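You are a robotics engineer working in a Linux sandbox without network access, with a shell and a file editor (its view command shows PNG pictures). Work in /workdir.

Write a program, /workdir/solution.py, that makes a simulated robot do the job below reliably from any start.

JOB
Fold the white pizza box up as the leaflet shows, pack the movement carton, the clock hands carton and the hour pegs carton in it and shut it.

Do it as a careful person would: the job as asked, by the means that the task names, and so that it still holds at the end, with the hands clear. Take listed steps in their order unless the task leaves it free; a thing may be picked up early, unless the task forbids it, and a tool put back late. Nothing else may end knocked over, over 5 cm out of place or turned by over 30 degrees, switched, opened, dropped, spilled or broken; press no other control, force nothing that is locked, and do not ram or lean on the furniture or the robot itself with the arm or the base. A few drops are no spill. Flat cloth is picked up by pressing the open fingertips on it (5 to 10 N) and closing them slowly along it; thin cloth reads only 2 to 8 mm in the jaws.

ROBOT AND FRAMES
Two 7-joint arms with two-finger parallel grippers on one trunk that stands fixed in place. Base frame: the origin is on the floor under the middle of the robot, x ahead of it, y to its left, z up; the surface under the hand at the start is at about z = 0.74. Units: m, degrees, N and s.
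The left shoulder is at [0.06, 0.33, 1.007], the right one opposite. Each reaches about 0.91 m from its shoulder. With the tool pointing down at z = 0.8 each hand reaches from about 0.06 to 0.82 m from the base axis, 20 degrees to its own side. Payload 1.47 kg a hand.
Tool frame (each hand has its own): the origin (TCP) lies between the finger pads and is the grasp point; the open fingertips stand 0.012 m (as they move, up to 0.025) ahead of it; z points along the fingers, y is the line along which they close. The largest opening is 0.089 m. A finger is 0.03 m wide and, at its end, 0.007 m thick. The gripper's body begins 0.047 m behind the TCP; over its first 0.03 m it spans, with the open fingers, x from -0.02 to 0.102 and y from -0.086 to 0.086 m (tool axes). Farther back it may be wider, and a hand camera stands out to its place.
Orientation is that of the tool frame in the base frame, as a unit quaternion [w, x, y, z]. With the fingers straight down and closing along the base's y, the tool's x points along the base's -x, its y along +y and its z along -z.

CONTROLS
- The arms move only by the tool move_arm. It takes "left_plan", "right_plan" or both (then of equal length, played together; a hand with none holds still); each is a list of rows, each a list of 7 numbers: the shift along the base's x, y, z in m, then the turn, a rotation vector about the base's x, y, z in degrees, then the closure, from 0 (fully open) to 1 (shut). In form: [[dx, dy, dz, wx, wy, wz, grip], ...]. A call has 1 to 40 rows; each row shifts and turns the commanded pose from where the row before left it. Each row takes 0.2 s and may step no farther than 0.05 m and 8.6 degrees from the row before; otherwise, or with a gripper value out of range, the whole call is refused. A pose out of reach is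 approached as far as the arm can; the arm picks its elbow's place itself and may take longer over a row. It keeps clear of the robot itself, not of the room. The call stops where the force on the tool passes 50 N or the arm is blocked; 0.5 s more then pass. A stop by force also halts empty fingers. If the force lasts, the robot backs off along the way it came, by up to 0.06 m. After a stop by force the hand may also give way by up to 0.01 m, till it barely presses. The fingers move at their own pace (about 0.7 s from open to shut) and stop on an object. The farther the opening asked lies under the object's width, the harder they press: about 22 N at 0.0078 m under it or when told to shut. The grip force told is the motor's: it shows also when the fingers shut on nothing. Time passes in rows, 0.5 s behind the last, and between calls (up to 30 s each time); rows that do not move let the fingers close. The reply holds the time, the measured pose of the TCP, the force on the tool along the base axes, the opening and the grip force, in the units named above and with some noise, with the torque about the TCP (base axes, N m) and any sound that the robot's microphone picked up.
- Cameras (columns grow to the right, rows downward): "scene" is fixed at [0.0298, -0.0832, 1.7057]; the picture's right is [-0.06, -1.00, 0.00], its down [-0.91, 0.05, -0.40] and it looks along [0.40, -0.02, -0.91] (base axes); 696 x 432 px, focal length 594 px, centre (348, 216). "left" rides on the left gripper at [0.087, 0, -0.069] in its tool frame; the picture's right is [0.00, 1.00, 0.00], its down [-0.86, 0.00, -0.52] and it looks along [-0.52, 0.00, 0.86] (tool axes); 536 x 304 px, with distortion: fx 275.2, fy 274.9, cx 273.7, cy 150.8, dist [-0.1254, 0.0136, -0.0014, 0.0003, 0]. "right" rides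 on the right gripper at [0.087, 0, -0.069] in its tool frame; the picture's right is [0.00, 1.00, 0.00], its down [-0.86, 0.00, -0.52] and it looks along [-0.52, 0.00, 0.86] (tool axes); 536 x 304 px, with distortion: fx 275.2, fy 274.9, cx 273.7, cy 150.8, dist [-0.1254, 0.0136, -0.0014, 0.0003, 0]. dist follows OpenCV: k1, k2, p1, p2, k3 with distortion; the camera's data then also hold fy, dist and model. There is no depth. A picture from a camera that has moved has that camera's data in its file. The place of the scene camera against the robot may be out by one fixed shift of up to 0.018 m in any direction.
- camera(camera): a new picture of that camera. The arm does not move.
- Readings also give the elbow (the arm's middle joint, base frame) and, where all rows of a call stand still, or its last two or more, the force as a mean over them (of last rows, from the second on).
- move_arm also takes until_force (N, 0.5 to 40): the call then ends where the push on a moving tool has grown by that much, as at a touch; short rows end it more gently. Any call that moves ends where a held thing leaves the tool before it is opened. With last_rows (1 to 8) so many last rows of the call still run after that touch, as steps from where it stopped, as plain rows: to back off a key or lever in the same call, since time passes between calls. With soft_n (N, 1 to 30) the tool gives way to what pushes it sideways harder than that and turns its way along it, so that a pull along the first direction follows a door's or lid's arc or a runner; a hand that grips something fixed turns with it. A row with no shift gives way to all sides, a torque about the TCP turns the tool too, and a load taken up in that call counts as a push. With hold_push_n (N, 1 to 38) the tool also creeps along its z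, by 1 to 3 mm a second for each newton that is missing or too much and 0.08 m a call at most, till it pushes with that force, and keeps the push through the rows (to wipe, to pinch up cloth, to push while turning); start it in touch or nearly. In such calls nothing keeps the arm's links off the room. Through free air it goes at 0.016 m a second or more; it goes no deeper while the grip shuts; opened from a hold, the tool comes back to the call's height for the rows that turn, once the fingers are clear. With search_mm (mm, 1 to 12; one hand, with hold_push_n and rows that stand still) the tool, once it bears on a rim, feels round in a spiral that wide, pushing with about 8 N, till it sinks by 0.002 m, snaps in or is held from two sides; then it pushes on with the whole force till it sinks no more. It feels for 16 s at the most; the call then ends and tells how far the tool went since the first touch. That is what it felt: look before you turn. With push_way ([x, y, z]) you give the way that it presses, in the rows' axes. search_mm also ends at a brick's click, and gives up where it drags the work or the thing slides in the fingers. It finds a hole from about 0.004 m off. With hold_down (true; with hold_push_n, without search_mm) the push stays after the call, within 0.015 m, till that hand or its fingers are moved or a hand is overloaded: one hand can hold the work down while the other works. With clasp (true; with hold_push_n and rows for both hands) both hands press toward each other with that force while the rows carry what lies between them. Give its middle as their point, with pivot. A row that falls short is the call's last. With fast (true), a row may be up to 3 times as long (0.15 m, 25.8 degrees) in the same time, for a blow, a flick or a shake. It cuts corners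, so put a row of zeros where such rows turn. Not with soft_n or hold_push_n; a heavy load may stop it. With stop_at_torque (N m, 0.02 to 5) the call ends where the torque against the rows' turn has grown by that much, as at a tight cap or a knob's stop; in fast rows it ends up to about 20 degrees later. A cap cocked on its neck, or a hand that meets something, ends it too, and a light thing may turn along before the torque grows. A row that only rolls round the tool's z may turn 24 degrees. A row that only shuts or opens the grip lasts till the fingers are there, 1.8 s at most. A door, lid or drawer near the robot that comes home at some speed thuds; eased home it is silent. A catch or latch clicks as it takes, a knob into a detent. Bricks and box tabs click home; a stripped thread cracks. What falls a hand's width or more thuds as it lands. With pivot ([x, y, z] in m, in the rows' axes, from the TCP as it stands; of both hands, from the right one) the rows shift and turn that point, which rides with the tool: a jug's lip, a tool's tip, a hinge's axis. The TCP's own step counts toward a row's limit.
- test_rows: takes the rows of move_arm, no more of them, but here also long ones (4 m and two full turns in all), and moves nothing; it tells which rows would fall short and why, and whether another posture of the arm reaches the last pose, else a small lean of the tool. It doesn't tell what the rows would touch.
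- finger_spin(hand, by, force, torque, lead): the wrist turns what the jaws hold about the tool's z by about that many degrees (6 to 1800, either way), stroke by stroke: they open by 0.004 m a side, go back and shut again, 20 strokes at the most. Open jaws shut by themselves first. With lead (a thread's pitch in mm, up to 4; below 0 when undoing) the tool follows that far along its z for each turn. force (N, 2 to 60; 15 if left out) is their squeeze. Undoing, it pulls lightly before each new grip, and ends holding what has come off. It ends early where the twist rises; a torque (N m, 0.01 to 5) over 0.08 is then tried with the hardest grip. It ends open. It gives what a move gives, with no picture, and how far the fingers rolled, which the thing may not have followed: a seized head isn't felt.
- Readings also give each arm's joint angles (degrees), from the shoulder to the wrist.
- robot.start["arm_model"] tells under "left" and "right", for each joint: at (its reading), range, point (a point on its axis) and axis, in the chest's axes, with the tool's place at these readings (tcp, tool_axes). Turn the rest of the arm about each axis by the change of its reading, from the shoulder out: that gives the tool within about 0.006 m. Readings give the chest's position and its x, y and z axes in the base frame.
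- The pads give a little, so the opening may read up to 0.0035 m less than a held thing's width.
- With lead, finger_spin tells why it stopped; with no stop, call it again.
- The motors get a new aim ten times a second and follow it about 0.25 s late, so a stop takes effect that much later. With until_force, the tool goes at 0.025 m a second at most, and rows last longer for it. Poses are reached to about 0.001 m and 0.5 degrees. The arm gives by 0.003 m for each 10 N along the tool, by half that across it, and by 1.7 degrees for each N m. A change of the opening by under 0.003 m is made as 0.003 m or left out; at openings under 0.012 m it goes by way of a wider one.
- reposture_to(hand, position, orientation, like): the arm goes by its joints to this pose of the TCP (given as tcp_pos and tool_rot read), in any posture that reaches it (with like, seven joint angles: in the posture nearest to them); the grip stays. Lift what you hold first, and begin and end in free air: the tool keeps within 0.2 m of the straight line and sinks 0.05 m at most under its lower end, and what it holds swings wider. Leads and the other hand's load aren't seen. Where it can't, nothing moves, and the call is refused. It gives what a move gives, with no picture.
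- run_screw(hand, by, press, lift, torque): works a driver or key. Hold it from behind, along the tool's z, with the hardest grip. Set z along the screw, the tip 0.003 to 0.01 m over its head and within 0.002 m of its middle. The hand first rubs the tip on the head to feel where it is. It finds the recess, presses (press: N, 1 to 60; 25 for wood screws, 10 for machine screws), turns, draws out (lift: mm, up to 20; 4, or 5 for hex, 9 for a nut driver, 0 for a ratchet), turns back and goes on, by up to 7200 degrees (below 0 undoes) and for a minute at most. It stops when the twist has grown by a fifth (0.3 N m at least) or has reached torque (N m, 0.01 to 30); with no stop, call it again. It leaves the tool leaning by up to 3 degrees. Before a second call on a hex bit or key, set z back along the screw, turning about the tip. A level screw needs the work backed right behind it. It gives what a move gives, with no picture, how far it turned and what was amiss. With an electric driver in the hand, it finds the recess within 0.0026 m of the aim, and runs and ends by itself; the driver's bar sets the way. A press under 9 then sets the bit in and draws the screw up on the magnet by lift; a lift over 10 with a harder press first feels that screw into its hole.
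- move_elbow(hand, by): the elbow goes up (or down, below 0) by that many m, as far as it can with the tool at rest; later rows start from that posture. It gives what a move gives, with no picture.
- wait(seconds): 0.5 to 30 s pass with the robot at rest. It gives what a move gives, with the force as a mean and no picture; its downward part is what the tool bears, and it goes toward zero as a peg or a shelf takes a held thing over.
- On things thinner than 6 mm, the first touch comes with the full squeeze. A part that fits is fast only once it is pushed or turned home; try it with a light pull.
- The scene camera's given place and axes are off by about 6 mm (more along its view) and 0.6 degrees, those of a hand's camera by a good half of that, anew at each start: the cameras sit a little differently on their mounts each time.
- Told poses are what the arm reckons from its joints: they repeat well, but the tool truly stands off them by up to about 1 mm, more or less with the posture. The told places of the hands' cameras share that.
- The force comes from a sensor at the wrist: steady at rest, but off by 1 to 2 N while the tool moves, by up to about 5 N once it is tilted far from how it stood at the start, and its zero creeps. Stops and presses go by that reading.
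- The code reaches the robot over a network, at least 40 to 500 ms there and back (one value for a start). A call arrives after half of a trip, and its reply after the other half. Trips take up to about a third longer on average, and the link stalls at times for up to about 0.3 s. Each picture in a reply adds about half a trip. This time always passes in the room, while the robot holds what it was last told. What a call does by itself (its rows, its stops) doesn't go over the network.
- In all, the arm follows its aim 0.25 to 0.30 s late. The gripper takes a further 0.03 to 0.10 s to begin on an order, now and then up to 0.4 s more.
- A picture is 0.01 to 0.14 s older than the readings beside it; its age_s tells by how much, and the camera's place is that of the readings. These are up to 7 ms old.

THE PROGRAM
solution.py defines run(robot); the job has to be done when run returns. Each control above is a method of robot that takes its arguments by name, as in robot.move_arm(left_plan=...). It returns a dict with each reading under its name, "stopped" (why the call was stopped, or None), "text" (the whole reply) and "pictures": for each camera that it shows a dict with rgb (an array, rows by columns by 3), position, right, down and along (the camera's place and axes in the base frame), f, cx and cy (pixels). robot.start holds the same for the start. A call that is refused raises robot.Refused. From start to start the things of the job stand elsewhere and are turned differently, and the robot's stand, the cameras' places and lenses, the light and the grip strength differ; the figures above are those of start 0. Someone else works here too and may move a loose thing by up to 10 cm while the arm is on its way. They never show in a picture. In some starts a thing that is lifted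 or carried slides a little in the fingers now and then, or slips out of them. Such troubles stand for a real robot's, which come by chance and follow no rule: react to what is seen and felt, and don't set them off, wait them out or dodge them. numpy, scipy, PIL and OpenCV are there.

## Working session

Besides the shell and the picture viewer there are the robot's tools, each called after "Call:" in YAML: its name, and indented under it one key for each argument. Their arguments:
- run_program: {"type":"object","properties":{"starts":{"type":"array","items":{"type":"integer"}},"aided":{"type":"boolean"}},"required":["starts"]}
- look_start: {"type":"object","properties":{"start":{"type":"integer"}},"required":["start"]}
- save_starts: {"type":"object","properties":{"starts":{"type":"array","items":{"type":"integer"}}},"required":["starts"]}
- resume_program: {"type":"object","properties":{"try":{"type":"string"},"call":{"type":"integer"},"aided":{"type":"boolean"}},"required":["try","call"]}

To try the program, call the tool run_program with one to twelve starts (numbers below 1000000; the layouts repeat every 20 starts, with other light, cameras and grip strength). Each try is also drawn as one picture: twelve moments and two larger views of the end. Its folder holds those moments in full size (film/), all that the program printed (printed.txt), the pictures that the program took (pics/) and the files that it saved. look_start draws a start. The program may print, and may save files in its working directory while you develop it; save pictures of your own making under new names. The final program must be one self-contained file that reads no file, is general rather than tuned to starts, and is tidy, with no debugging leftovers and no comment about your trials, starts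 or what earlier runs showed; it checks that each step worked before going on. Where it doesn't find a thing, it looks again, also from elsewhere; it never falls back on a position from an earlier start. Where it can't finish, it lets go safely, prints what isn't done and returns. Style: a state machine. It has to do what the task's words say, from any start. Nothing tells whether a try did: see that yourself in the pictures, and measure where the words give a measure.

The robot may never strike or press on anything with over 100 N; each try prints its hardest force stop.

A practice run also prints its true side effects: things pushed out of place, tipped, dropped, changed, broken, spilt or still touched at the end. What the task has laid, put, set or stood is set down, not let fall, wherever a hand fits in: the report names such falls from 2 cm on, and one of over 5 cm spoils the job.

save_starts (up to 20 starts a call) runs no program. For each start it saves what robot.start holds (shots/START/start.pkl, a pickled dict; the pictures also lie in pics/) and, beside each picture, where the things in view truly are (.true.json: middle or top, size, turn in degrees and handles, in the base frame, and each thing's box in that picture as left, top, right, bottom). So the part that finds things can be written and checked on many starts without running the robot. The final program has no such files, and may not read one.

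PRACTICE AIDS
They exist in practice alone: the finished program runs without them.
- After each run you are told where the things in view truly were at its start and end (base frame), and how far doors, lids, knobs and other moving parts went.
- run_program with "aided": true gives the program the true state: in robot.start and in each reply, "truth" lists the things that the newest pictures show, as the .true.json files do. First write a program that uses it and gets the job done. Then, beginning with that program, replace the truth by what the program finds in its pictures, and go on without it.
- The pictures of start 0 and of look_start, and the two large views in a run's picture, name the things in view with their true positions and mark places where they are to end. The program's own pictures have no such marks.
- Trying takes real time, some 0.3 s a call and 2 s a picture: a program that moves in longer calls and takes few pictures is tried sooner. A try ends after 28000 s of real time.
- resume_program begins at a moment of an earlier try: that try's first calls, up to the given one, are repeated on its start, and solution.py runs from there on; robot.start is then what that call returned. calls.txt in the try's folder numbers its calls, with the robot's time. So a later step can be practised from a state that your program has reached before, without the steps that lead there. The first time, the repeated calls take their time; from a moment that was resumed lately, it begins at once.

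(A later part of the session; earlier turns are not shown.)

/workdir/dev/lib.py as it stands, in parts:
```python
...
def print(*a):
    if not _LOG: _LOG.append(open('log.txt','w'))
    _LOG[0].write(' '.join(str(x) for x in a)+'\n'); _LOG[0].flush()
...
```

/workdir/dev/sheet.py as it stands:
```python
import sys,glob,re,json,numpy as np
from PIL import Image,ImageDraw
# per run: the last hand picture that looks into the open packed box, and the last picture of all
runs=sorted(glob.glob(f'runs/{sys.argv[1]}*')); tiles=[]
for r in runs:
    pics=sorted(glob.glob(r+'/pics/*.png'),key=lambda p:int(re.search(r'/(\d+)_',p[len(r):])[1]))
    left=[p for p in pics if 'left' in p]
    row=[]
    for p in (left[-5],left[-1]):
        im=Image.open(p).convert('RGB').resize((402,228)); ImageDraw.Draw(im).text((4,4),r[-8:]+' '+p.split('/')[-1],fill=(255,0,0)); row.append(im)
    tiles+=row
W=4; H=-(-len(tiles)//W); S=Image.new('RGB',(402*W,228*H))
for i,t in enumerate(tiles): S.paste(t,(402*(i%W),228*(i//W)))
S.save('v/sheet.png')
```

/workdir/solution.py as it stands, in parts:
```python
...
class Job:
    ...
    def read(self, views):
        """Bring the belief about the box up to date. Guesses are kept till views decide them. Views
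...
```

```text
truly, parts that move: white pizza box left side turns from 90 (shut) to 0 (open) degrees: 0 at the start, 0 to 149.3 on the way, 89.3 at the end; white pizza box front wall turns from 90 (shut) to 0 (open) degrees: -0 at the start, -0 to 90.7 on the way, 89.4 at the end; white pizza box back wall turns from 90 (shut) to 0 (open) degrees: -0 at the start, -0.4 to 90.5 on the way, 87.4 at the end; white pizza box wall top turns from 90 (shut) to 0 (open) degrees: -0 at the start, -0 to 96.9 on the way, 91.3 at the end; white pizza box right side turns from 90 (shut) to 0 (open) degrees: 0 at the start, 0 to 147.6 on the way, 89.4 at the end; white pizza box left front ear turns from 90 (shut) to 0 (open) degrees: -0 at the start, -40.1 to 147.4 on the way, 89.6 at the end; white pizza box inner wall turns from 90 (shut) to 0 (open) degrees: 0 at the start, 0 to 110.1 on the way, 87.9 at the end; white pizza box left back ear turns from 90 (shut) to 0 (open) degrees: 0 at the start, -40.1 to 155.2 on the way, 89.4 at the end
pack the third carton: stopped in row 5 (right hand): the held thing left the tool; the commanded pose is now the measured one
The box is folded, packed and shut.

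start 304: the program ran to its end; ended at 1116 s after 531 calls; force stops 0; side effects: none; picture: runs/113_start304/film.png
truly, at the start (base frame, m): white pizza box middle [0.416, -0.17, 0.741], turned 173.0 degrees; movement carton middle [0.553, 0.101, 0.763], turned 83.0 degrees; white pizza box inside top [0.416, -0.171, 0.743], turned 173.0 degrees; clock hands carton middle [0.469, 0.112, 0.76], turned 83.0 degrees; hour pegs carton middle [0.394, 0.121, 0.761], turned 83.0 degrees; order goods board middle [0.474, 0.111, 0.746], turned 83.0 degrees; white pizza box inner wall middle [0.438, 0.001, 0.741], turned to 0.0 degrees (shut 90.0, open 0.0); white pizza box wall top middle [0.434, -0.027, 0.741], turned to -0.0 degrees (shut 90.0, open 0.0); white pizza box front wall middle [0.431, -0.054, 0.741], turned to -0.0 degrees (shut 90.0, open 0.0); white pizza box left side middle [0.536, -0.185, 0.741], turned to 0.0 degrees (shut 90.0, open 0.0); white pizza box back wall middle [0.401, -0.285, 0.741], turned to -0.0 degrees (shut 90.0, open 0.0); white pizza box right front ear middle [0.311, -0.038, 0.741], turned to -0.0 degrees (shut 90.0, open 0.0); white pizza box right side middle [0.296, -0.154, 0.741], turned to 0.0 degrees (shut 90.0, open 0.0); white pizza box left front ear middle [0.551, -0.068, 0.741], turned to -0.0 degrees (shut 90.0, open 0.0); white pizza box left back ear middle [0.521, -0.3, 0.741], turned to 0.0 degrees (shut 90.0, open 0.0); green cloth middle [0.482, 0.379, 0.757], its own corners [[0.441, 0.494, 0.741], [0.47, 0.403, 0.74], [0.598, 0.283, 0.741], [0.417, 0.343, 0.741]], 25% lying open
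truly, at the end (base frame, m): white pizza box middle [0.352, -0.251, 0.741], turned 180.0 degrees; white pizza box back wall middle [0.351, -0.344, 0.766], turned to 87.4 degrees (shut 90.0, open 0.0); white pizza box left back ear middle [0.42, -0.34, 0.766], turned to 89.4 degrees (shut 90.0, open 0.0); green cloth middle [0.482, 0.379, 0.757], its own corners [[0.441, 0.494, 0.741], [0.47, 0.403, 0.74], [0.598, 0.283, 0.741], [0.417, 0.343, 0.741]], 25% lying open; white pizza box lid middle [0.351, -0.258, 0.79], turned to 92.6 degrees (shut 90.0, open 0.0); white pizza box right lid wing middle [0.262, -0.254, 0.771], turned to 96.3 degrees (shut 90.0, open 0.0); white pizza box right side middle [0.255, -0.25, 0.766], turned to 89.7 degrees (shut 90.0, open 0.0); white pizza box left lid wing middle [0.442, -0.255, 0.771], turned to 95.4 degrees (shut 90.0, open 0.0); white pizza box left side middle [0.448, -0.251, 0.766], turned to 89.3 degrees (shut 90.0, open 0.0); white pizza box wall top middle [0.352, -0.162, 0.79], turned to 91.0 degrees (shut 90.0, open 0.0); white pizza box lid flap middle [0.352, -0.171, 0.77], turned to 87.0 degrees (shut 90.0, open 0.0); white pizza box inner wall middle [0.352, -0.166, 0.766], turned to 88.1 degrees (shut 90.0, open 0.0); white pizza box front wall middle [0.352, -0.159, 0.766], turned to 89.4 degrees (shut 90.0, open 0.0); box folding leaflet middle [0.696, -0.288, 0.873], turned -87.0 degrees
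truly, parts that move: white pizza box inner wall turns from 90 (shut) to 0 (open) degrees: 0 at the start, 0 to 109.6 on the way, 88.1 at the end; white pizza box wall top turns from 90 (shut) to 0 (open) degrees: -0 at the start, -0 to 96.8 on the way, 91 at the end; white pizza box front wall turns from 90 (shut) to 0 (open) degrees: -0 at the start, -0 to 90.6 on the way, 89.4 at the end; white pizza box left side turns from 90 (shut) to 0 (open) degrees: 0 at the start, 0 to 146.5 on the way, 89.3 at the end; white pizza box back wall turns from 90 (shut) to 0 (open) degrees: -0 at the start, -0.2 to 90.5 on the way, 87.4 at the end; white pizza box right front ear turns from 90 (shut) to 0 (open) degrees: -0 at the start, -28.8 to 149.4 on the way, 89.6 at the end; white pizza box right side turns from 90 (shut) to 0 (open) degrees: 0 at the start, 0 to 147.1 on the way, 89.7 at the end; white pizza box left front ear turns from 90 (shut) to 0 (open) degrees: -0 at the start, -27.9 to 147.8 on the way, 89.6 at the end
The box is folded, packed and shut.

start 305: the program ran to its end; ended at 936 s after 498 calls; force stops 0; side effects: none; picture: runs/113_start305/film.png
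truly, at the start (base frame, m): white pizza box middle [0.43, -0.136, 0.741], turned 153.0 degrees; movement carton middle [0.353, 0.182, 0.763], turned -95.0 degrees; white pizza box inside top [0.429, -0.138, 0.743], turned 153.0 degrees; clock hands carton middle [0.437, 0.175, 0.76], turned -95.0 degrees; hour pegs carton middle [0.512, 0.168, 0.761], turned -95.0 degrees; order goods board middle [0.432, 0.175, 0.746], turned -95.0 degrees; white pizza box back wall middle [0.376, -0.24, 0.741], turned to -0.0 degrees (shut 90.0, open 0.0); white pizza box left side middle [0.537, -0.192, 0.741], turned to 0.0 degrees (shut 90.0, open 0.0); white pizza box right front ear middle [0.376, 0.023, 0.741], turned to -0.0 degrees (shut 90.0, open 0.0); white pizza box inner wall middle [0.508, 0.016, 0.741], turned to 0.0 degrees (shut 90.0, open 0.0); white pizza box front wall middle [0.483, -0.033, 0.741], turned to -0.0 degrees (shut 90.0, open 0.0); white pizza box right side middle [0.322, -0.081, 0.741], turned to 0.0 degrees (shut 90.0, open 0.0); white pizza box left back ear middle [0.484, -0.295, 0.741], turned to 0.0 degrees (shut 90.0, open 0.0); white pizza box wall top middle [0.495, -0.008, 0.741], turned to -0.0 degrees (shut 90.0, open 0.0); white pizza box right back ear middle [0.269, -0.184, 0.741], turned to 0.0 degrees (shut 90.0, open 0.0); white pizza box left front ear middle [0.591, -0.087, 0.741], turned to -0.0 degrees (shut 90.0, open 0.0)
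truly, at the end (base frame, m): white pizza box middle [0.462, -0.117, 0.741], turned 179.0 degrees; green cloth middle [0.532, 0.479, 0.757], its own corners [[0.491, 0.594, 0.741], [0.52, 0.503, 0.74], [0.648, 0.383, 0.741], [0.467, 0.443, 0.741]], 25% lying open; white pizza box back wall middle [0.461, -0.21, 0.766], turned to 87.5 degrees (shut 90.0, open 0.0); order goods board middle [0.432, 0.175, 0.746], turned -95.0 degrees; white pizza box left back ear middle [0.53, -0.207, 0.766], turned to 89.4 degrees (shut 90.0, open 0.0); white pizza box right lid wing middle [0.373, -0.12, 0.771], turned to 96.4 degrees (shut 90.0, open 0.0); white pizza box right side middle [0.366, -0.116, 0.766], turned to 89.3 degrees (shut 90.0, open 0.0); white pizza box lid middle [0.462, -0.124, 0.79], turned to 92.8 degrees (shut 90.0, open 0.0)
truly, parts that move: white pizza box back wall turns from 90 (shut) to 0 (open) degrees: -0 at the start, -0.6 to 90.5 on the way, 87.5 at the end; white pizza box left side turns from 90 (shut) to 0 (open) degrees: 0 at the start, 0 to 147.3 on the way, 89.6 at the end; white pizza box right front ear turns from 90 (shut) to 0 (open) degrees: -0 at the start, -36.3 to 151.9 on the way, 89.6 at the end; white pizza box inner wall turns from 90 (shut) to 0 (open) degrees: 0 at the start, 0 to 109.6 on the way, 88.9 at the end; white pizza box front wall turns from 90 (shut) to 0 (open) degrees: -0 at the start, -0 to 90.6 on the way, 89.4 at the end; white pizza box right side turns from 90 (shut) to 0 (open) degrees: 0 at the start, 0 to 148.5 on the way, 89.3 at the end; white pizza box left back ear turns from 90 (shut) to 0 (open) degrees: 0 at the start, -30 to 150.1 on the way, 89.4 at the end; white pizza box wall top turns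 from 90 (shut) to 0 (open) degrees: -0 at the start, -0 to 97.4 on the way, 90.2 at the end
The box is folded, packed and shut.

start 306: the program ran to its end; ended at 1129 s after 515 calls; force stops 0; side effects: none; picture: runs/113_start306/film.png
truly, at the start (base frame, m): white pizza box middle [0.524, -0.078, 0.741], turned -174.0 degrees; movement carton middle [0.454, 0.223, 0.763], turned -88.0 degrees; white pizza box inside top [0.524, -0.08, 0.743], turned -174.0 degrees; clock hands carton middle [0.538, 0.225, 0.76], turned -88.0 degrees; hour pegs carton middle [0.613, 0.227, 0.761], turned -88.0 degrees; white pizza box right side middle [0.403, -0.091, 0.741], turned to 0.0 degrees (shut 90.0, open 0.0); white pizza box right back ear middle [0.416, -0.206, 0.741], turned to 0.0 degrees (shut 90.0, open 0.0); white pizza box back wall middle [0.536, -0.194, 0.741], turned to -0.0 degrees (shut 90.0, open 0.0); white pizza box right front ear middle [0.391, 0.026, 0.741], turned to -0.0 degrees (shut 90.0, open 0.0); white pizza box front wall middle [0.512, 0.037, 0.741], turned to -0.0 degrees (shut 90.0, open 0.0); white pizza box wall top middle [0.509, 0.065, 0.741], turned to -0.0 degrees (shut 90.0, open 0.0); white pizza box left side middle [0.644, -0.066, 0.741], turned to 0.0 degrees (shut 90.0, open 0.0); white pizza box inner wall middle [0.506, 0.092, 0.741], turned to 0.0 degrees (shut 90.0, open 0.0); white pizza box right lid wing middle [0.438, -0.319, 0.741], turned to 0.0 degrees (shut 90.0, open 0.0); white pizza box left back ear middle [0.656, -0.181, 0.741], turned to 0.0 degrees (shut 90.0, open 0.0); white pizza box lid middle [0.548, -0.304, 0.741], turned to 0.0 degrees (shut 90.0, open 0.0)
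truly, at the end (base frame, m): white pizza box middle [0.491, -0.09, 0.741], turned -173.0 degrees; white pizza box inside top [0.491, -0.092, 0.743], turned -173.0 degrees; green cloth middle [0.632, 0.529, 0.757], its own corners [[0.591, 0.644, 0.741], [0.62, 0.552, 0.74], [0.748, 0.433, 0.741], [0.568, 0.492, 0.741]], 25% lying open; order goods board middle [0.533, 0.225, 0.746], turned -88.0 degrees; white pizza box back wall middle [0.503, -0.182, 0.766], turned to 87.5 degrees (shut 90.0, open 0.0)
truly, parts that move: white pizza box right side turns from 90 (shut) to 0 (open) degrees: 0 at the start, 0 to 149.3 on the way, 89.2 at the end; white pizza box right back ear turns from 90 (shut) to 0 (open) degrees: 0 at the start, -40.1 to 153.3 on the way, 89.4 at the end; white pizza box back wall turns from 90 (shut) to 0 (open) degrees: -0 at the start, -0.1 to 90.5 on the way, 87.5 at the end; white pizza box right front ear turns from 90 (shut) to 0 (open) degrees: -0 at the start, -40.1 to 153.3 on the way, 89.6 at the end; white pizza box front wall turns from 90 (shut) to 0 (open) degrees: -0 at the start, -0 to 90.6 on the way, 89.4 at the end; white pizza box wall top turns from 90 (shut) to 0 (open) degrees: -0 at the start, -0 to 97.1 on the way, 90.3 at the end; white pizza box left side turns from 90 (shut) to 0 (open) degrees: 0 at the start, 0 to 143.9 on the way, 89.2 at the end; white pizza box inner wall turns from 90 (shut) to 0 (open) degrees: 0 at the start, 0 to 110.7 on the way, 88.9 at the end
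pack the second carton: stopped in row 26 (left hand): the held thing left the tool; the commanded pose is now the measured one
pack the third carton: stopped in row 6 (left hand): the held thing left the tool; the commanded pose is now the measured one
The box is folded, packed and shut.

start 307: the program ran to its end; ended at 894 s after 484 calls; force stops 0; side effects: none; picture: runs/113_start307/film.png
truly, at the start (base frame, m): white pizza box middle [0.448, -0.137, 0.741], turned -171.0 degrees; movement carton middle [0.524, 0.165, 0.763], turned 72.0 degrees; white pizza box inside top [0.448, -0.139, 0.743], turned -171.0 degrees; clock hands carton middle [0.444, 0.191, 0.76], turned 72.0 degrees; hour pegs carton middle [0.372, 0.215, 0.761], turned 72.0 degrees; white pizza box front wall middle [0.431, -0.022, 0.741], turned to -0.0 degrees (shut 90.0, open 0.0); white pizza box right side middle [0.328, -0.155, 0.741], turned to 0.0 degrees (shut 90.0, open 0.0); white pizza box left side middle [0.568, -0.119, 0.741], turned to 0.0 degrees (shut 90.0, open 0.0); white pizza box back wall middle [0.466, -0.252, 0.741], turned to -0.0 degrees (shut 90.0, open 0.0); white pizza box wall top middle [0.426, 0.005, 0.741], turned to -0.0 degrees (shut 90.0, open 0.0); white pizza box inner wall middle [0.422, 0.032, 0.741], turned to -0.0 degrees (shut 90.0, open 0.0); white pizza box right front ear middle [0.311, -0.039, 0.741], turned to -0.0 degrees (shut 90.0, open 0.0); white pizza box left front ear middle [0.55, -0.003, 0.741], turned to -0.0 degrees (shut 90.0, open 0.0); white pizza box right back ear middle [0.346, -0.27, 0.741], turned to 0.0 degrees (shut 90.0, open 0.0); white pizza box left back ear middle [0.585,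 -0.234, 0.741], turned to 0.0 degrees (shut 90.0, open 0.0); order goods board middle [0.448, 0.19, 0.746], turned 72.0 degrees
truly, at the end (base frame, m): white pizza box middle [0.456, -0.115, 0.741], turned -173.0 degrees; green cloth middle [0.532, 0.479, 0.757], its own corners [[0.491, 0.594, 0.741], [0.52, 0.502, 0.74], [0.648, 0.383, 0.741], [0.468, 0.442, 0.741]], 25% lying open; white pizza box back wall middle [0.468, -0.207, 0.766], turned to 87.4 degrees (shut 90.0, open 0.0); order goods board middle [0.448, 0.19, 0.746], turned 72.0 degrees; white pizza box right lid wing middle [0.367, -0.131, 0.771], turned to 95.5 degrees (shut 90.0, open 0.0); white pizza box left back ear middle [0.536, -0.195, 0.766], turned to 89.5 degrees (shut 90.0, open 0.0); white pizza box right side middle [0.361, -0.127, 0.766], turned to 89.8 degrees (shut 90.0, open 0.0); white pizza box lid middle [0.457, -0.122, 0.79], turned to 92.6 degrees (shut 90.0, open 0.0)
truly, parts that move: white pizza box front wall turns from 90 (shut) to 0 (open) degrees: -0 at the start, -0 to 90.6 on the way, 89.4 at the end; white pizza box right side turns from 90 (shut) to 0 (open) degrees: 0 at the start, 0 to 151.6 on the way, 89.8 at the end; white pizza box left side turns from 90 (shut) to 0 (open) degrees: 0 at the start, 0 to 146.3 on the way, 90.4 at the end; white pizza box back wall turns from 90 (shut) to 0 (open) degrees: -0 at the start, -0.1 to 90.5 on the way, 87.4 at the end; white pizza box wall top turns from 90 (shut) to 0 (open) degrees: -0 at the start, -0 to 97.1 on the way, 93.2 at the end; white pizza box inner wall turns from 90 (shut) to 0 (open) degrees: -0 at the start, -0 to 107.9 on the way, 85.9 at the end; white pizza box right front ear turns from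 90 (shut) to 0 (open) degrees: -0 at the start, -48.8 to 150.4 on the way, 89.6 at the end; white pizza box left front ear turns from 90 (shut) to 0 (open) degrees: -0 at the start, -27.9 to 148.8 on the way, 89.6 at the end
The box is folded, packed and shut.

start 308: the program ran to its end; ended at 1032 s after 473 calls; force stops 0; side effects: none; picture: runs/113_start308/film.png
truly, at the start (base frame, m): white pizza box middle [0.497, -0.108, 0.741], turned 175.0 degrees; movement carton middle [0.471, 0.251, 0.763], turned -89.0 degrees; white pizza box inside top [0.497, -0.109, 0.743], turned 175.0 degrees; clock hands carton middle [0.556, 0.252, 0.76], turned -89.0 degrees; hour pegs carton middle [0.631, 0.253, 0.761], turned -89.0 degrees; order goods board middle [0.551, 0.252, 0.746], turned -89.0 degrees; white pizza box right side middle [0.377, -0.097, 0.741], turned to 0.0 degrees (shut 90.0, open 0.0); green cloth middle [0.582, 0.479, 0.757], its own corners [[0.541, 0.594, 0.741], [0.57, 0.502, 0.74], [0.698, 0.383, 0.741], [0.518, 0.442, 0.741]], 25% lying open; white pizza box right front ear middle [0.387, 0.02, 0.741], turned to -0.0 degrees (shut 90.0, open 0.0); white pizza box right back ear middle [0.367, -0.212, 0.741], turned to 0.0 degrees (shut 90.0, open 0.0); white pizza box front wall middle [0.507, 0.008, 0.741], turned to -0.0 degrees (shut 90.0, open 0.0); white pizza box inner wall middle [0.512, 0.063, 0.741], turned to 0.0 degrees (shut 90.0, open 0.0); white pizza box back wall middle [0.487, -0.223, 0.741], turned to -0.0 degrees (shut 90.0, open 0.0); white pizza box wall top middle [0.51, 0.036, 0.741], turned to -0.0 degrees (shut 90.0, open 0.0); white pizza box left side middle [0.618, -0.118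, 0.741], turned to 0.0 degrees (shut 90.0, open 0.0); white pizza box right lid wing middle [0.367, -0.328, 0.741], turned to 0.0 degrees (shut 90.0, open 0.0)
truly, at the end (base frame, m): white pizza box middle [0.477, -0.091, 0.741], turned -173.0 degrees; white pizza box inside top [0.477, -0.092, 0.743], turned -173.0 degrees; green cloth middle [0.582, 0.479, 0.757], its own corners [[0.541, 0.594, 0.741], [0.57, 0.502, 0.74], [0.698, 0.383, 0.741], [0.518, 0.442, 0.741]], 25% lying open; order goods board middle [0.551, 0.252, 0.746], turned -89.0 degrees; white pizza box back wall middle [0.489, -0.183, 0.766], turned to 87.5 degrees (shut 90.0, open 0.0)
truly, parts that move: white pizza box right side turns from 90 (shut) to 0 (open) degrees: 0 at the start, 0 to 149.5 on the way, 89.2 at the end; white pizza box right front ear turns from 90 (shut) to 0 (open) degrees: -0 at the start, -41.1 to 149.4 on the way, 89.6 at the end; white pizza box right back ear turns from 90 (shut) to 0 (open) degrees: 0 at the start, -41 to 151.5 on the way, 89.4 at the end; white pizza box front wall turns from 90 (shut) to 0 (open) degrees: -0 at the start, -0 to 90.5 on the way, 89.4 at the end; white pizza box inner wall turns from 90 (shut) to 0 (open) degrees: 0 at the start, 0 to 109.7 on the way, 88.7 at the end; white pizza box back wall turns from 90 (shut) to 0 (open) degrees: -0 at the start, -0.1 to 90.5 on the way, 87.5 at the end; white pizza box wall top turns from 90 (shut) to 0 (open) degrees: -0 at the start, -0 to 97 on the way, 90.4 at the end; white pizza box left side turns from 90 (shut) to 0 (open) degrees: 0 at the start, 0 to 146.4 on the way, 90.3 at the end
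The box is folded, packed and shut.

start 309: the program ran to its end; ended at 1117 s after 500 calls; force stops 0; side effects: none; picture: runs/113_start309/film.png
truly, at the start (base frame, m): white pizza box middle [0.546, -0.247, 0.741], turned 152.0 degrees; movement carton middle [0.65, 0.045, 0.763], turned 78.0 degrees; white pizza box inside top [0.545, -0.249, 0.743], turned 152.0 degrees; clock hands carton middle [0.567, 0.063, 0.76], turned 78.0 degrees; hour pegs carton middle [0.494, 0.078, 0.761], turned 78.0 degrees; white pizza box left side middle [0.652, -0.305, 0.741], turned to 0.0 degrees (shut 90.0, open 0.0); white pizza box left back ear middle [0.597, -0.407, 0.741], turned to 0.0 degrees (shut 90.0, open 0.0); white pizza box back wall middle [0.491, -0.35, 0.741], turned to -0.0 degrees (shut 90.0, open 0.0); white pizza box left front ear middle [0.708, -0.201, 0.741], turned to -0.0 degrees (shut 90.0, open 0.0); white pizza box front wall middle [0.601, -0.145, 0.741], turned to -0.0 degrees (shut 90.0, open 0.0); box folding leaflet middle [0.849, -0.255, 0.873], turned -84.0 degrees; white pizza box wall top middle [0.614, -0.121, 0.741], turned to -0.0 degrees (shut 90.0, open 0.0); white pizza box right side middle [0.439, -0.19, 0.741], turned to 0.0 degrees (shut 90.0, open 0.0); white pizza box inner wall middle [0.627, -0.096, 0.741], turned to 0.0 degrees (shut 90.0, open 0.0); white pizza box right back ear middle [0.384, -0.292, 0.741], turned to 0.0 degrees (shut 90.0, open 0.0); white pizza box left lid wing middle [0.534, -0.503, 0.741], turned to 0.0 degrees (shut 90.0, open 0.0)
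truly, at the end (base frame, m): white pizza box middle [0.475, -0.169, 0.741], turned -174.0 degrees; white pizza box inside top [0.475, -0.171, 0.743], turned -174.0 degrees; white pizza box back wall middle [0.485, -0.261, 0.766], turned to 87.5 degrees (shut 90.0, open 0.0); white pizza box right lid wing middle [0.386, -0.183, 0.771], turned to 96.3 degrees (shut 90.0, open 0.0); white pizza box right side middle [0.378, -0.18, 0.766], turned to 89.5 degrees (shut 90.0, open 0.0); white pizza box left back ear middle [0.553, -0.25, 0.766], turned to 89.4 degrees (shut 90.0, open 0.0); white pizza box lid middle [0.475, -0.176, 0.79], turned to 92.9 degrees (shut 90.0, open 0.0); green cloth middle [0.632, 0.33, 0.757], its own corners [[0.591, 0.444, 0.741], [0.62, 0.353, 0.74], [0.748, 0.233, 0.741], [0.567, 0.293, 0.741]], 25% lying open
truly, parts that move: white pizza box left side turns from 90 (shut) to 0 (open) degrees: 0 at the start, 0 to 145.3 on the way, 89.3 at the end; white pizza box left back ear turns from 90 (shut) to 0 (open) degrees: 0 at the start, -25.8 to 150.6 on the way, 89.4 at the end; white pizza box back wall turns from 90 (shut) to 0 (open) degrees: -0 at the start, -0.1 to 90.5 on the way, 87.5 at the end; white pizza box left front ear turns from 90 (shut) to 0 (open) degrees: -0 at the start, -25.9 to 148.6 on the way, 89.6 at the end; white pizza box front wall turns from 90 (shut) to 0 (open) degrees: -0 at the start, -0 to 90.6 on the way, 89.4 at the end; white pizza box wall top turns from 90 (shut) to 0 (open) degrees: -0 at the start, -0 to 97.1 on the way, 90.9 at the end; white pizza box right side turns from 90 (shut) to 0 (open) degrees: 0 at the start, 0 to 145.8 on the way, 89.5 at the end; white pizza box inner wall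 turns from 90 (shut) to 0 (open) degrees: 0 at the start, 0 to 110.1 on the way, 88.3 at the end
The box is folded, packed and shut.

start 310: the program ran to its end; ended at 1115 s after 611 calls; force stops 0; side effects: none; picture: runs/113_start310/film.png
truly, at the start (base frame, m): white pizza box middle [0.416, -0.118, 0.741], turned 169.0 degrees; movement carton middle [0.329, 0.129, 0.763], turned -77.0 degrees; white pizza box inside top [0.416, -0.119, 0.743], turned 169.0 degrees; clock hands carton middle [0.412, 0.148, 0.76], turned -77.0 degrees; hour pegs carton middle [0.485, 0.165, 0.761], turned -77.0 degrees; white pizza box right side middle [0.297, -0.095, 0.741], turned to 0.0 degrees (shut 90.0, open 0.0); white pizza box front wall middle [0.438, -0.004, 0.741], turned to -0.0 degrees (shut 90.0, open 0.0); order goods board middle [0.407, 0.147, 0.746], turned -77.0 degrees; white pizza box right front ear middle [0.319, 0.02, 0.741], turned to 0.0 degrees (shut 90.0, open 0.0); white pizza box wall top middle [0.443, 0.024, 0.741], turned to -0.0 degrees (shut 90.0, open 0.0); white pizza box back wall middle [0.395, -0.232, 0.741], turned to -0.0 degrees (shut 90.0, open 0.0); white pizza box right back ear middle [0.276, -0.209, 0.741], turned to 0.0 degrees (shut 90.0, open 0.0); white pizza box inner wall middle [0.448, 0.051, 0.741], turned to -0.0 degrees (shut 90.0, open 0.0); white pizza box left side middle [0.535, -0.14, 0.741], turned to 0.0 degrees (shut 90.0, open 0.0); green cloth middle [0.482, 0.429, 0.757], its own corners [[0.441, 0.544, 0.741], [0.47, 0.452, 0.74], [0.598, 0.333, 0.741], [0.418, 0.392, 0.741]], 25% lying open; white pizza box left front ear middle [0.557, -0.025, 0.741], turned to -0.0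 degrees (shut 90.0, open 0.0)
truly, at the end (base frame, m): white pizza box back wall middle [0.351, -0.344, 0.766], turned to 87.5 degrees (shut 90.0, open 0.0); green cloth middle [0.482, 0.429, 0.757], its own corners [[0.441, 0.544, 0.741], [0.47, 0.452, 0.74], [0.598, 0.333, 0.741], [0.418, 0.392, 0.741]], 25% lying open; white pizza box left back ear middle [0.42, -0.341, 0.766], turned to 89.4 degrees (shut 90.0, open 0.0); white pizza box lid middle [0.351, -0.259, 0.79], turned to 93.0 degrees (shut 90.0, open 0.0); white pizza box right lid wing middle [0.261, -0.255, 0.771], turned to 94.8 degrees (shut 90.0, open 0.0); white pizza box right side middle [0.255, -0.25, 0.766], turned to 89.8 degrees (shut 90.0, open 0.0); white pizza box left lid wing middle [0.441, -0.256, 0.771], turned to 96.6 degrees (shut 90.0, open 0.0); white pizza box left side middle [0.448, -0.252, 0.766], turned to 89.7 degrees (shut 90.0, open 0.0); white pizza box wall top middle [0.352, -0.163, 0.79], turned to 94.5 degrees (shut 90.0, open 0.0); white pizza box lid flap middle [0.352, -0.171, 0.769], turned to 86.6 degrees (shut 90.0, open 0.0); white pizza box inner wall middle [0.352, -0.167, 0.766], turned to 84.6 degrees (shut 90.0, open 0.0); white pizza box front wall middle [0.352, -0.16, 0.766], turned to 89.5 degrees (shut 90.0, open 0.0); order goods board middle [0.407, 0.147, 0.746], turned -77.0 degrees; box folding leaflet middle [0.686, -0.278, 0.873], turned -92.0 degrees
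truly, parts that move: white pizza box right side turns from 90 (shut) to 0 (open) degrees: 0 at the start, 0 to 146.2 on the way, 89.8 at the end; white pizza box front wall turns from 90 (shut) to 0 (open) degrees: -0 at the start, -0 to 90.6 on the way, 89.5 at the end; white pizza box right front ear turns from 90 (shut) to 0 (open) degrees: 0 at the start, -27.9 to 148.2 on the way, 89.6 at the end; white pizza box wall top turns from 90 (shut) to 0 (open) degrees: -0 at the start, -0 to 96.7 on the way, 94.5 at the end; white pizza box back wall turns from 90 (shut) to 0 (open) degrees: -0 at the start, -0.2 to 90.5 on the way, 87.5 at the end; white pizza box right back ear turns from 90 (shut) to 0 (open) degrees: 0 at the start, -27.9 to 153.1 on the way, 89.4 at the end; white pizza box inner wall turns from 90 (shut) to 0 (open) degrees: -0 at the start, -0 to 110.2 on the way, 84.6 at the end; white pizza box left side turns from 90 (shut) to 0 (open) degrees: 0 at the start, 0 to 146.5 on the way, 89.7 at the end
fold and lock the front wall: the edge slipped off the finger
The box is folded, packed and shut.

start 311: the program ran to its end; ended at 925 s after 486 calls; force stops 0; side effects: none; picture: runs/113_start311/film.png
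truly, at the start (base frame, m): white pizza box middle [0.477, -0.269, 0.741], turned 162.0 degrees; movement carton middle [0.593, 0.137, 0.763], turned 88.0 degrees; white pizza box inside top [0.476, -0.271, 0.743], turned 162.0 degrees; clock hands carton middle [0.508, 0.14, 0.76], turned 88.0 degrees; hour pegs carton middle [0.433, 0.142, 0.761], turned 88.0 degrees; white pizza box left side middle [0.592, -0.307, 0.741], turned to 0.0 degrees (shut 90.0, open 0.0); white pizza box left back ear middle [0.555, -0.417, 0.741], turned to 0.0 degrees (shut 90.0, open 0.0); white pizza box back wall middle [0.44, -0.38, 0.741], turned to -0.0 degrees (shut 90.0, open 0.0); white pizza box left front ear middle [0.628, -0.196, 0.741], turned to -0.0 degrees (shut 90.0, open 0.0); white pizza box front wall middle [0.513, -0.159, 0.741], turned to -0.0 degrees (shut 90.0, open 0.0); white pizza box wall top middle [0.522, -0.133, 0.741], turned to -0.0 degrees (shut 90.0, open 0.0); white pizza box left lid wing middle [0.51, -0.523, 0.741], turned to 0.0 degrees (shut 90.0, open 0.0); order goods board middle [0.513, 0.14, 0.746], turned 88.0 degrees; white pizza box right side middle [0.362, -0.232, 0.741], turned to 0.0 degrees (shut 90.0, open 0.0); white pizza box inner wall middle [0.53, -0.106, 0.741], turned to 0.0 degrees (shut 90.0, open 0.0); white pizza box lid middle [0.406, -0.485, 0.741], turned to -0.0 degrees (shut 90.0, open 0.0)
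truly, at the end (base frame, m): white pizza box middle [0.497, -0.176, 0.741], turned 172.0 degrees; white pizza box inside top [0.497, -0.178, 0.743], turned 172.0 degrees; white pizza box back wall middle [0.484, -0.268, 0.766], turned to 87.5 degrees (shut 90.0, open 0.0); green cloth middle [0.582, 0.379, 0.757], its own corners [[0.541, 0.494, 0.741], [0.57, 0.402, 0.74], [0.698, 0.283, 0.741], [0.518, 0.342, 0.741]], 25% lying open; white pizza box left back ear middle [0.553, -0.274, 0.766], turned to 89.4 degrees (shut 90.0, open 0.0); white pizza box right lid wing middle [0.408, -0.167, 0.771], turned to 96.7 degrees (shut 90.0, open 0.0); white pizza box lid middle [0.496, -0.183, 0.79], turned to 92.9 degrees (shut 90.0, open 0.0); white pizza box right side middle [0.402, -0.162, 0.766], turned to 89.3 degrees (shut 90.0, open 0.0)
truly, parts that move: white pizza box left side turns from 90 (shut) to 0 (open) degrees: 0 at the start, 0 to 144.9 on the way, 89.3 at the end; white pizza box left back ear turns from 90 (shut) to 0 (open) degrees: 0 at the start, -24.7 to 151.2 on the way, 89.4 at the end; white pizza box back wall turns from 90 (shut) to 0 (open) degrees: -0 at the start, -0.1 to 90.5 on the way, 87.5 at the end; white pizza box left front ear turns from 90 (shut) to 0 (open) degrees: -0 at the start, -24.8 to 150.5 on the way, 89.6 at the end; white pizza box front wall turns from 90 (shut) to 0 (open) degrees: -0 at the start, -0 to 90.7 on the way, 89.4 at the end; white pizza box wall top turns from 90 (shut) to 0 (open) degrees: -0 at the start, -0 to 95.1 on the way, 90.2 at the end; white pizza box left lid wing turns from 90 (shut) to 0 (open) degrees: 0 at the start, 0 to 168.4 on the way, 97.5 at the end; white pizza box right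 side turns from 90 (shut) to 0 (open) degrees: 0 at the start, 0 to 148.6 on the way, 89.3 at the end
The box is folded, packed and shut.

start 315: the program ran to its end; ended at 1073 s after 567 calls; force stops 0; side effects: none; picture: runs/113_start315/film.png
truly, at the start (base frame, m): white pizza box middle [0.448, -0.061, 0.741], turned 161.0 degrees; movement carton middle [0.355, 0.162, 0.763], turned -82.0 degrees; white pizza box inside top [0.448, -0.063, 0.743], turned 161.0 degrees; clock hands carton middle [0.439, 0.173, 0.76], turned -82.0 degrees; hour pegs carton middle [0.513, 0.184, 0.761], turned -82.0 degrees; green cloth middle [0.532, 0.479, 0.757], its own corners [[0.491, 0.594, 0.741], [0.52, 0.502, 0.74], [0.648, 0.383, 0.741], [0.468, 0.442, 0.741]], 25% lying open; order goods board middle [0.434, 0.173, 0.746], turned -82.0 degrees; white pizza box inner wall middle [0.505, 0.1, 0.741], turned to -0.0 degrees (shut 90.0, open 0.0); white pizza box right side middle [0.334, -0.021, 0.741], turned to 0.0 degrees (shut 90.0, open 0.0); white pizza box back wall middle [0.409, -0.171, 0.741], turned to -0.0 degrees (shut 90.0, open 0.0); white pizza box right back ear middle [0.296, -0.13, 0.741], turned to 0.0 degrees (shut 90.0, open 0.0); white pizza box wall top middle [0.496, 0.075, 0.741], turned to -0.0 degrees (shut 90.0, open 0.0); white pizza box front wall middle [0.487, 0.048, 0.741], turned to -0.0 degrees (shut 90.0, open 0.0); white pizza box right front ear middle [0.373, 0.09, 0.741], turned to -0.0 degrees (shut 90.0, open 0.0); white pizza box left side middle [0.562, -0.102, 0.741], turned to -0.0 degrees (shut 90.0, open 0.0); white pizza box left back ear middle [0.524, -0.211, 0.741], turned to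 0.0 degrees (shut 90.0, open 0.0)
truly, at the end (base frame, m): white pizza box middle [0.49, -0.117, 0.741], turned 172.0 degrees; green cloth middle [0.532, 0.479, 0.757], its own corners [[0.491, 0.594, 0.741], [0.52, 0.502, 0.74], [0.648, 0.383, 0.741], [0.468, 0.442, 0.741]], 25% lying open; white pizza box back wall middle [0.477, -0.209, 0.766], turned to 87.4 degrees (shut 90.0, open 0.0); order goods board middle [0.434, 0.172, 0.746], turned -82.0 degrees; white pizza box left back ear middle [0.546, -0.215, 0.766], turned to 89.4 degrees (shut 90.0, open 0.0)
truly, parts that move: white pizza box inner wall turns from 90 (shut) to 0 (open) degrees: -0 at the start, -0 to 109.3 on the way, 87.8 at the end; white pizza box right side turns from 90 (shut) to 0 (open) degrees: 0 at the start, 0 to 149.9 on the way, 89.5 at the end; white pizza box back wall turns from 90 (shut) to 0 (open) degrees: -0 at the start, -0.1 to 90.5 on the way, 87.4 at the end; white pizza box right back ear turns from 90 (shut) to 0 (open) degrees: 0 at the start, -42.1 to 152.1 on the way, 89.4 at the end; white pizza box wall top turns from 90 (shut) to 0 (open) degrees: -0 at the start, -0 to 97.2 on the way, 91.4 at the end; white pizza box front wall turns from 90 (shut) to 0 (open) degrees: -0 at the start, -0 to 90.5 on the way, 89.4 at the end; white pizza box right front ear turns from 90 (shut) to 0 (open) degrees: -0 at the start, -42.2 to 153.1 on the way, 89.6 at the end; white pizza box left side turns from 90 (shut) to 0 (open) degrees: -0 at the start, -0 to 147.3 on the way, 89.3 at the end
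pack the second carton: the clock hands carton has moved
The box is folded, packed and shut.
```

```bash
cd /workdir; export OMP_NUM_THREADS=1 OPENBLAS_NUM_THREADS=1; python3 dev/sheet.py 113; cmp solution.py keep/solution_113.py && echo same
```

```text
same
```

View /workdir/v/sheet.png

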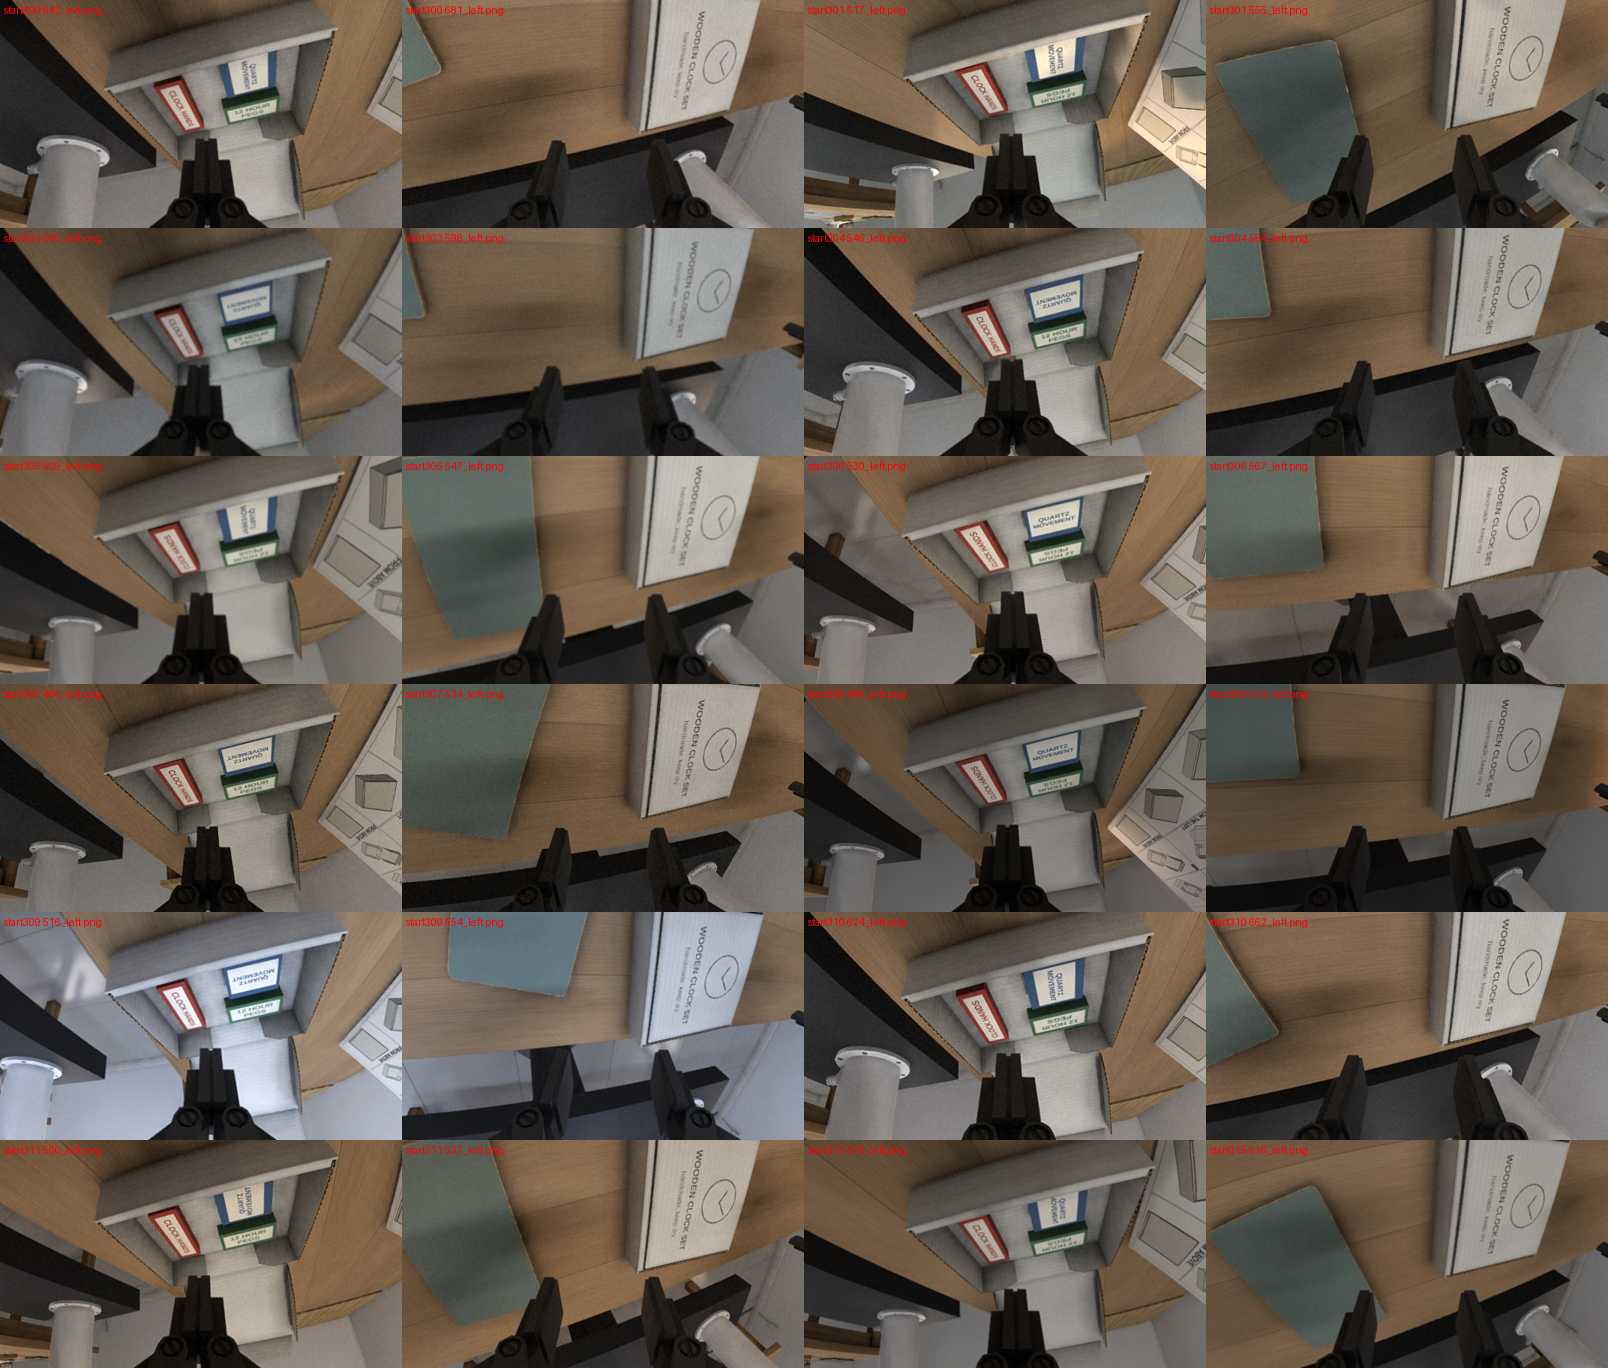

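```bash
cd /workdir; sed -n 1,32p solution.py; echo ...; grep -n "open(\|pickle\|truth\|import \|print(\|TODO\|debug" solution.py; echo; grep -n "#" solution.py | grep -v "^[0-9]*:# -----" | cut -c1-150; awk 'length>120' solution.py | wc -l; python3 - <<'E'
import ast,re
s=open('/workdir/solution.py').read(); t=ast.parse(s)
names=[n.name for n in ast.walk(t) if isinstance(n,(ast.FunctionDef,ast.ClassDef))]+[x.id for n in t.body if isinstance(n,ast.Assign) for a in n.targets for x in ast.walk(a) if isinstance(x,ast.Name)]
print('unused:',[n for n in names if len(re.findall(r'\b'+n+r'\b',s))<2])
E
```

```text
"""Fold the pizza box as its leaflet shows, pack the three cartons in it and shut it.

Lengths are in mm, angles in degrees, forces in N. World axes are the robot's base axes with
z = 0 on the table. Box axes start under the middle of the box's base: x points to the far
side, y to the front wall. A place is (x, y, yaw) on the table.
"""
import contextlib
import itertools
import math
import re
from collections import namedtuple

import cv2
import numpy as np
from scipy.optimize import least_squares
from scipy.spatial.transform import Rotation

X, Y, Z = np.eye(3)
TABLE = np.array([0.0, 0.0, 740.0])
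FULL_OPENING = 88.8


class Trouble(Exception):
    """A step did not go as meant; the hands back off and look again."""


# ---------------------------------------------------------------- geometry

def vec(*values):
    return np.array(values, float)


...
7:import contextlib
8:import itertools
9:import math
10:import re
11:from collections import namedtuple
13:import cv2
14:import numpy as np
15:from scipy.optimize import least_squares
16:from scipy.spatial.transform import Rotation
1762:                print(f"backing off: {trouble}")
2249:        print(f"{state.name}: {trouble}")
2263:        print("Not done:", ", ".join(state.name for state in STATES[index:]))
2265:        print("The box is folded, packed and shut.")

261:HAND = 2 * len(FINGER_BALLS) + len(HAND_BALLS)  # the balls up to here belong to the hand
844:MOST_BEND = 29  # an arm that gives by much more than this counts as blocked
1086:        self.wariness = 0  # further mm that the arms keep between them
1231:#
1232:# A flap is taken off the table by the pad of one open finger: the pad's corner presses on the
1233:# cut edge, rolls it up by friction, and the other corner is twisted under it. `side` (1 or -1)
1234:# says at which end of the crease the hand's camera is.
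1237:SET_SHARE = 0.64  # the share of a further bend that a crease keeps
1485:# The lid. `back` is the back wall's angle, `lid` and `flap` those of the next two creases, and
1486:# `lift` the lid's angle to the table while both back creases give.
1766:#
1767:# Each step does its work, looks at the result and says whether it is good. It may be entered
1768:# again at any time, and then goes on from what it sees.
1914:FINGER_PROFILE = ((0, 4), (7, 10), (13, 10), (16, 42))  # mm out from the pad, mm back from the tip
0
unused: ['run']
```

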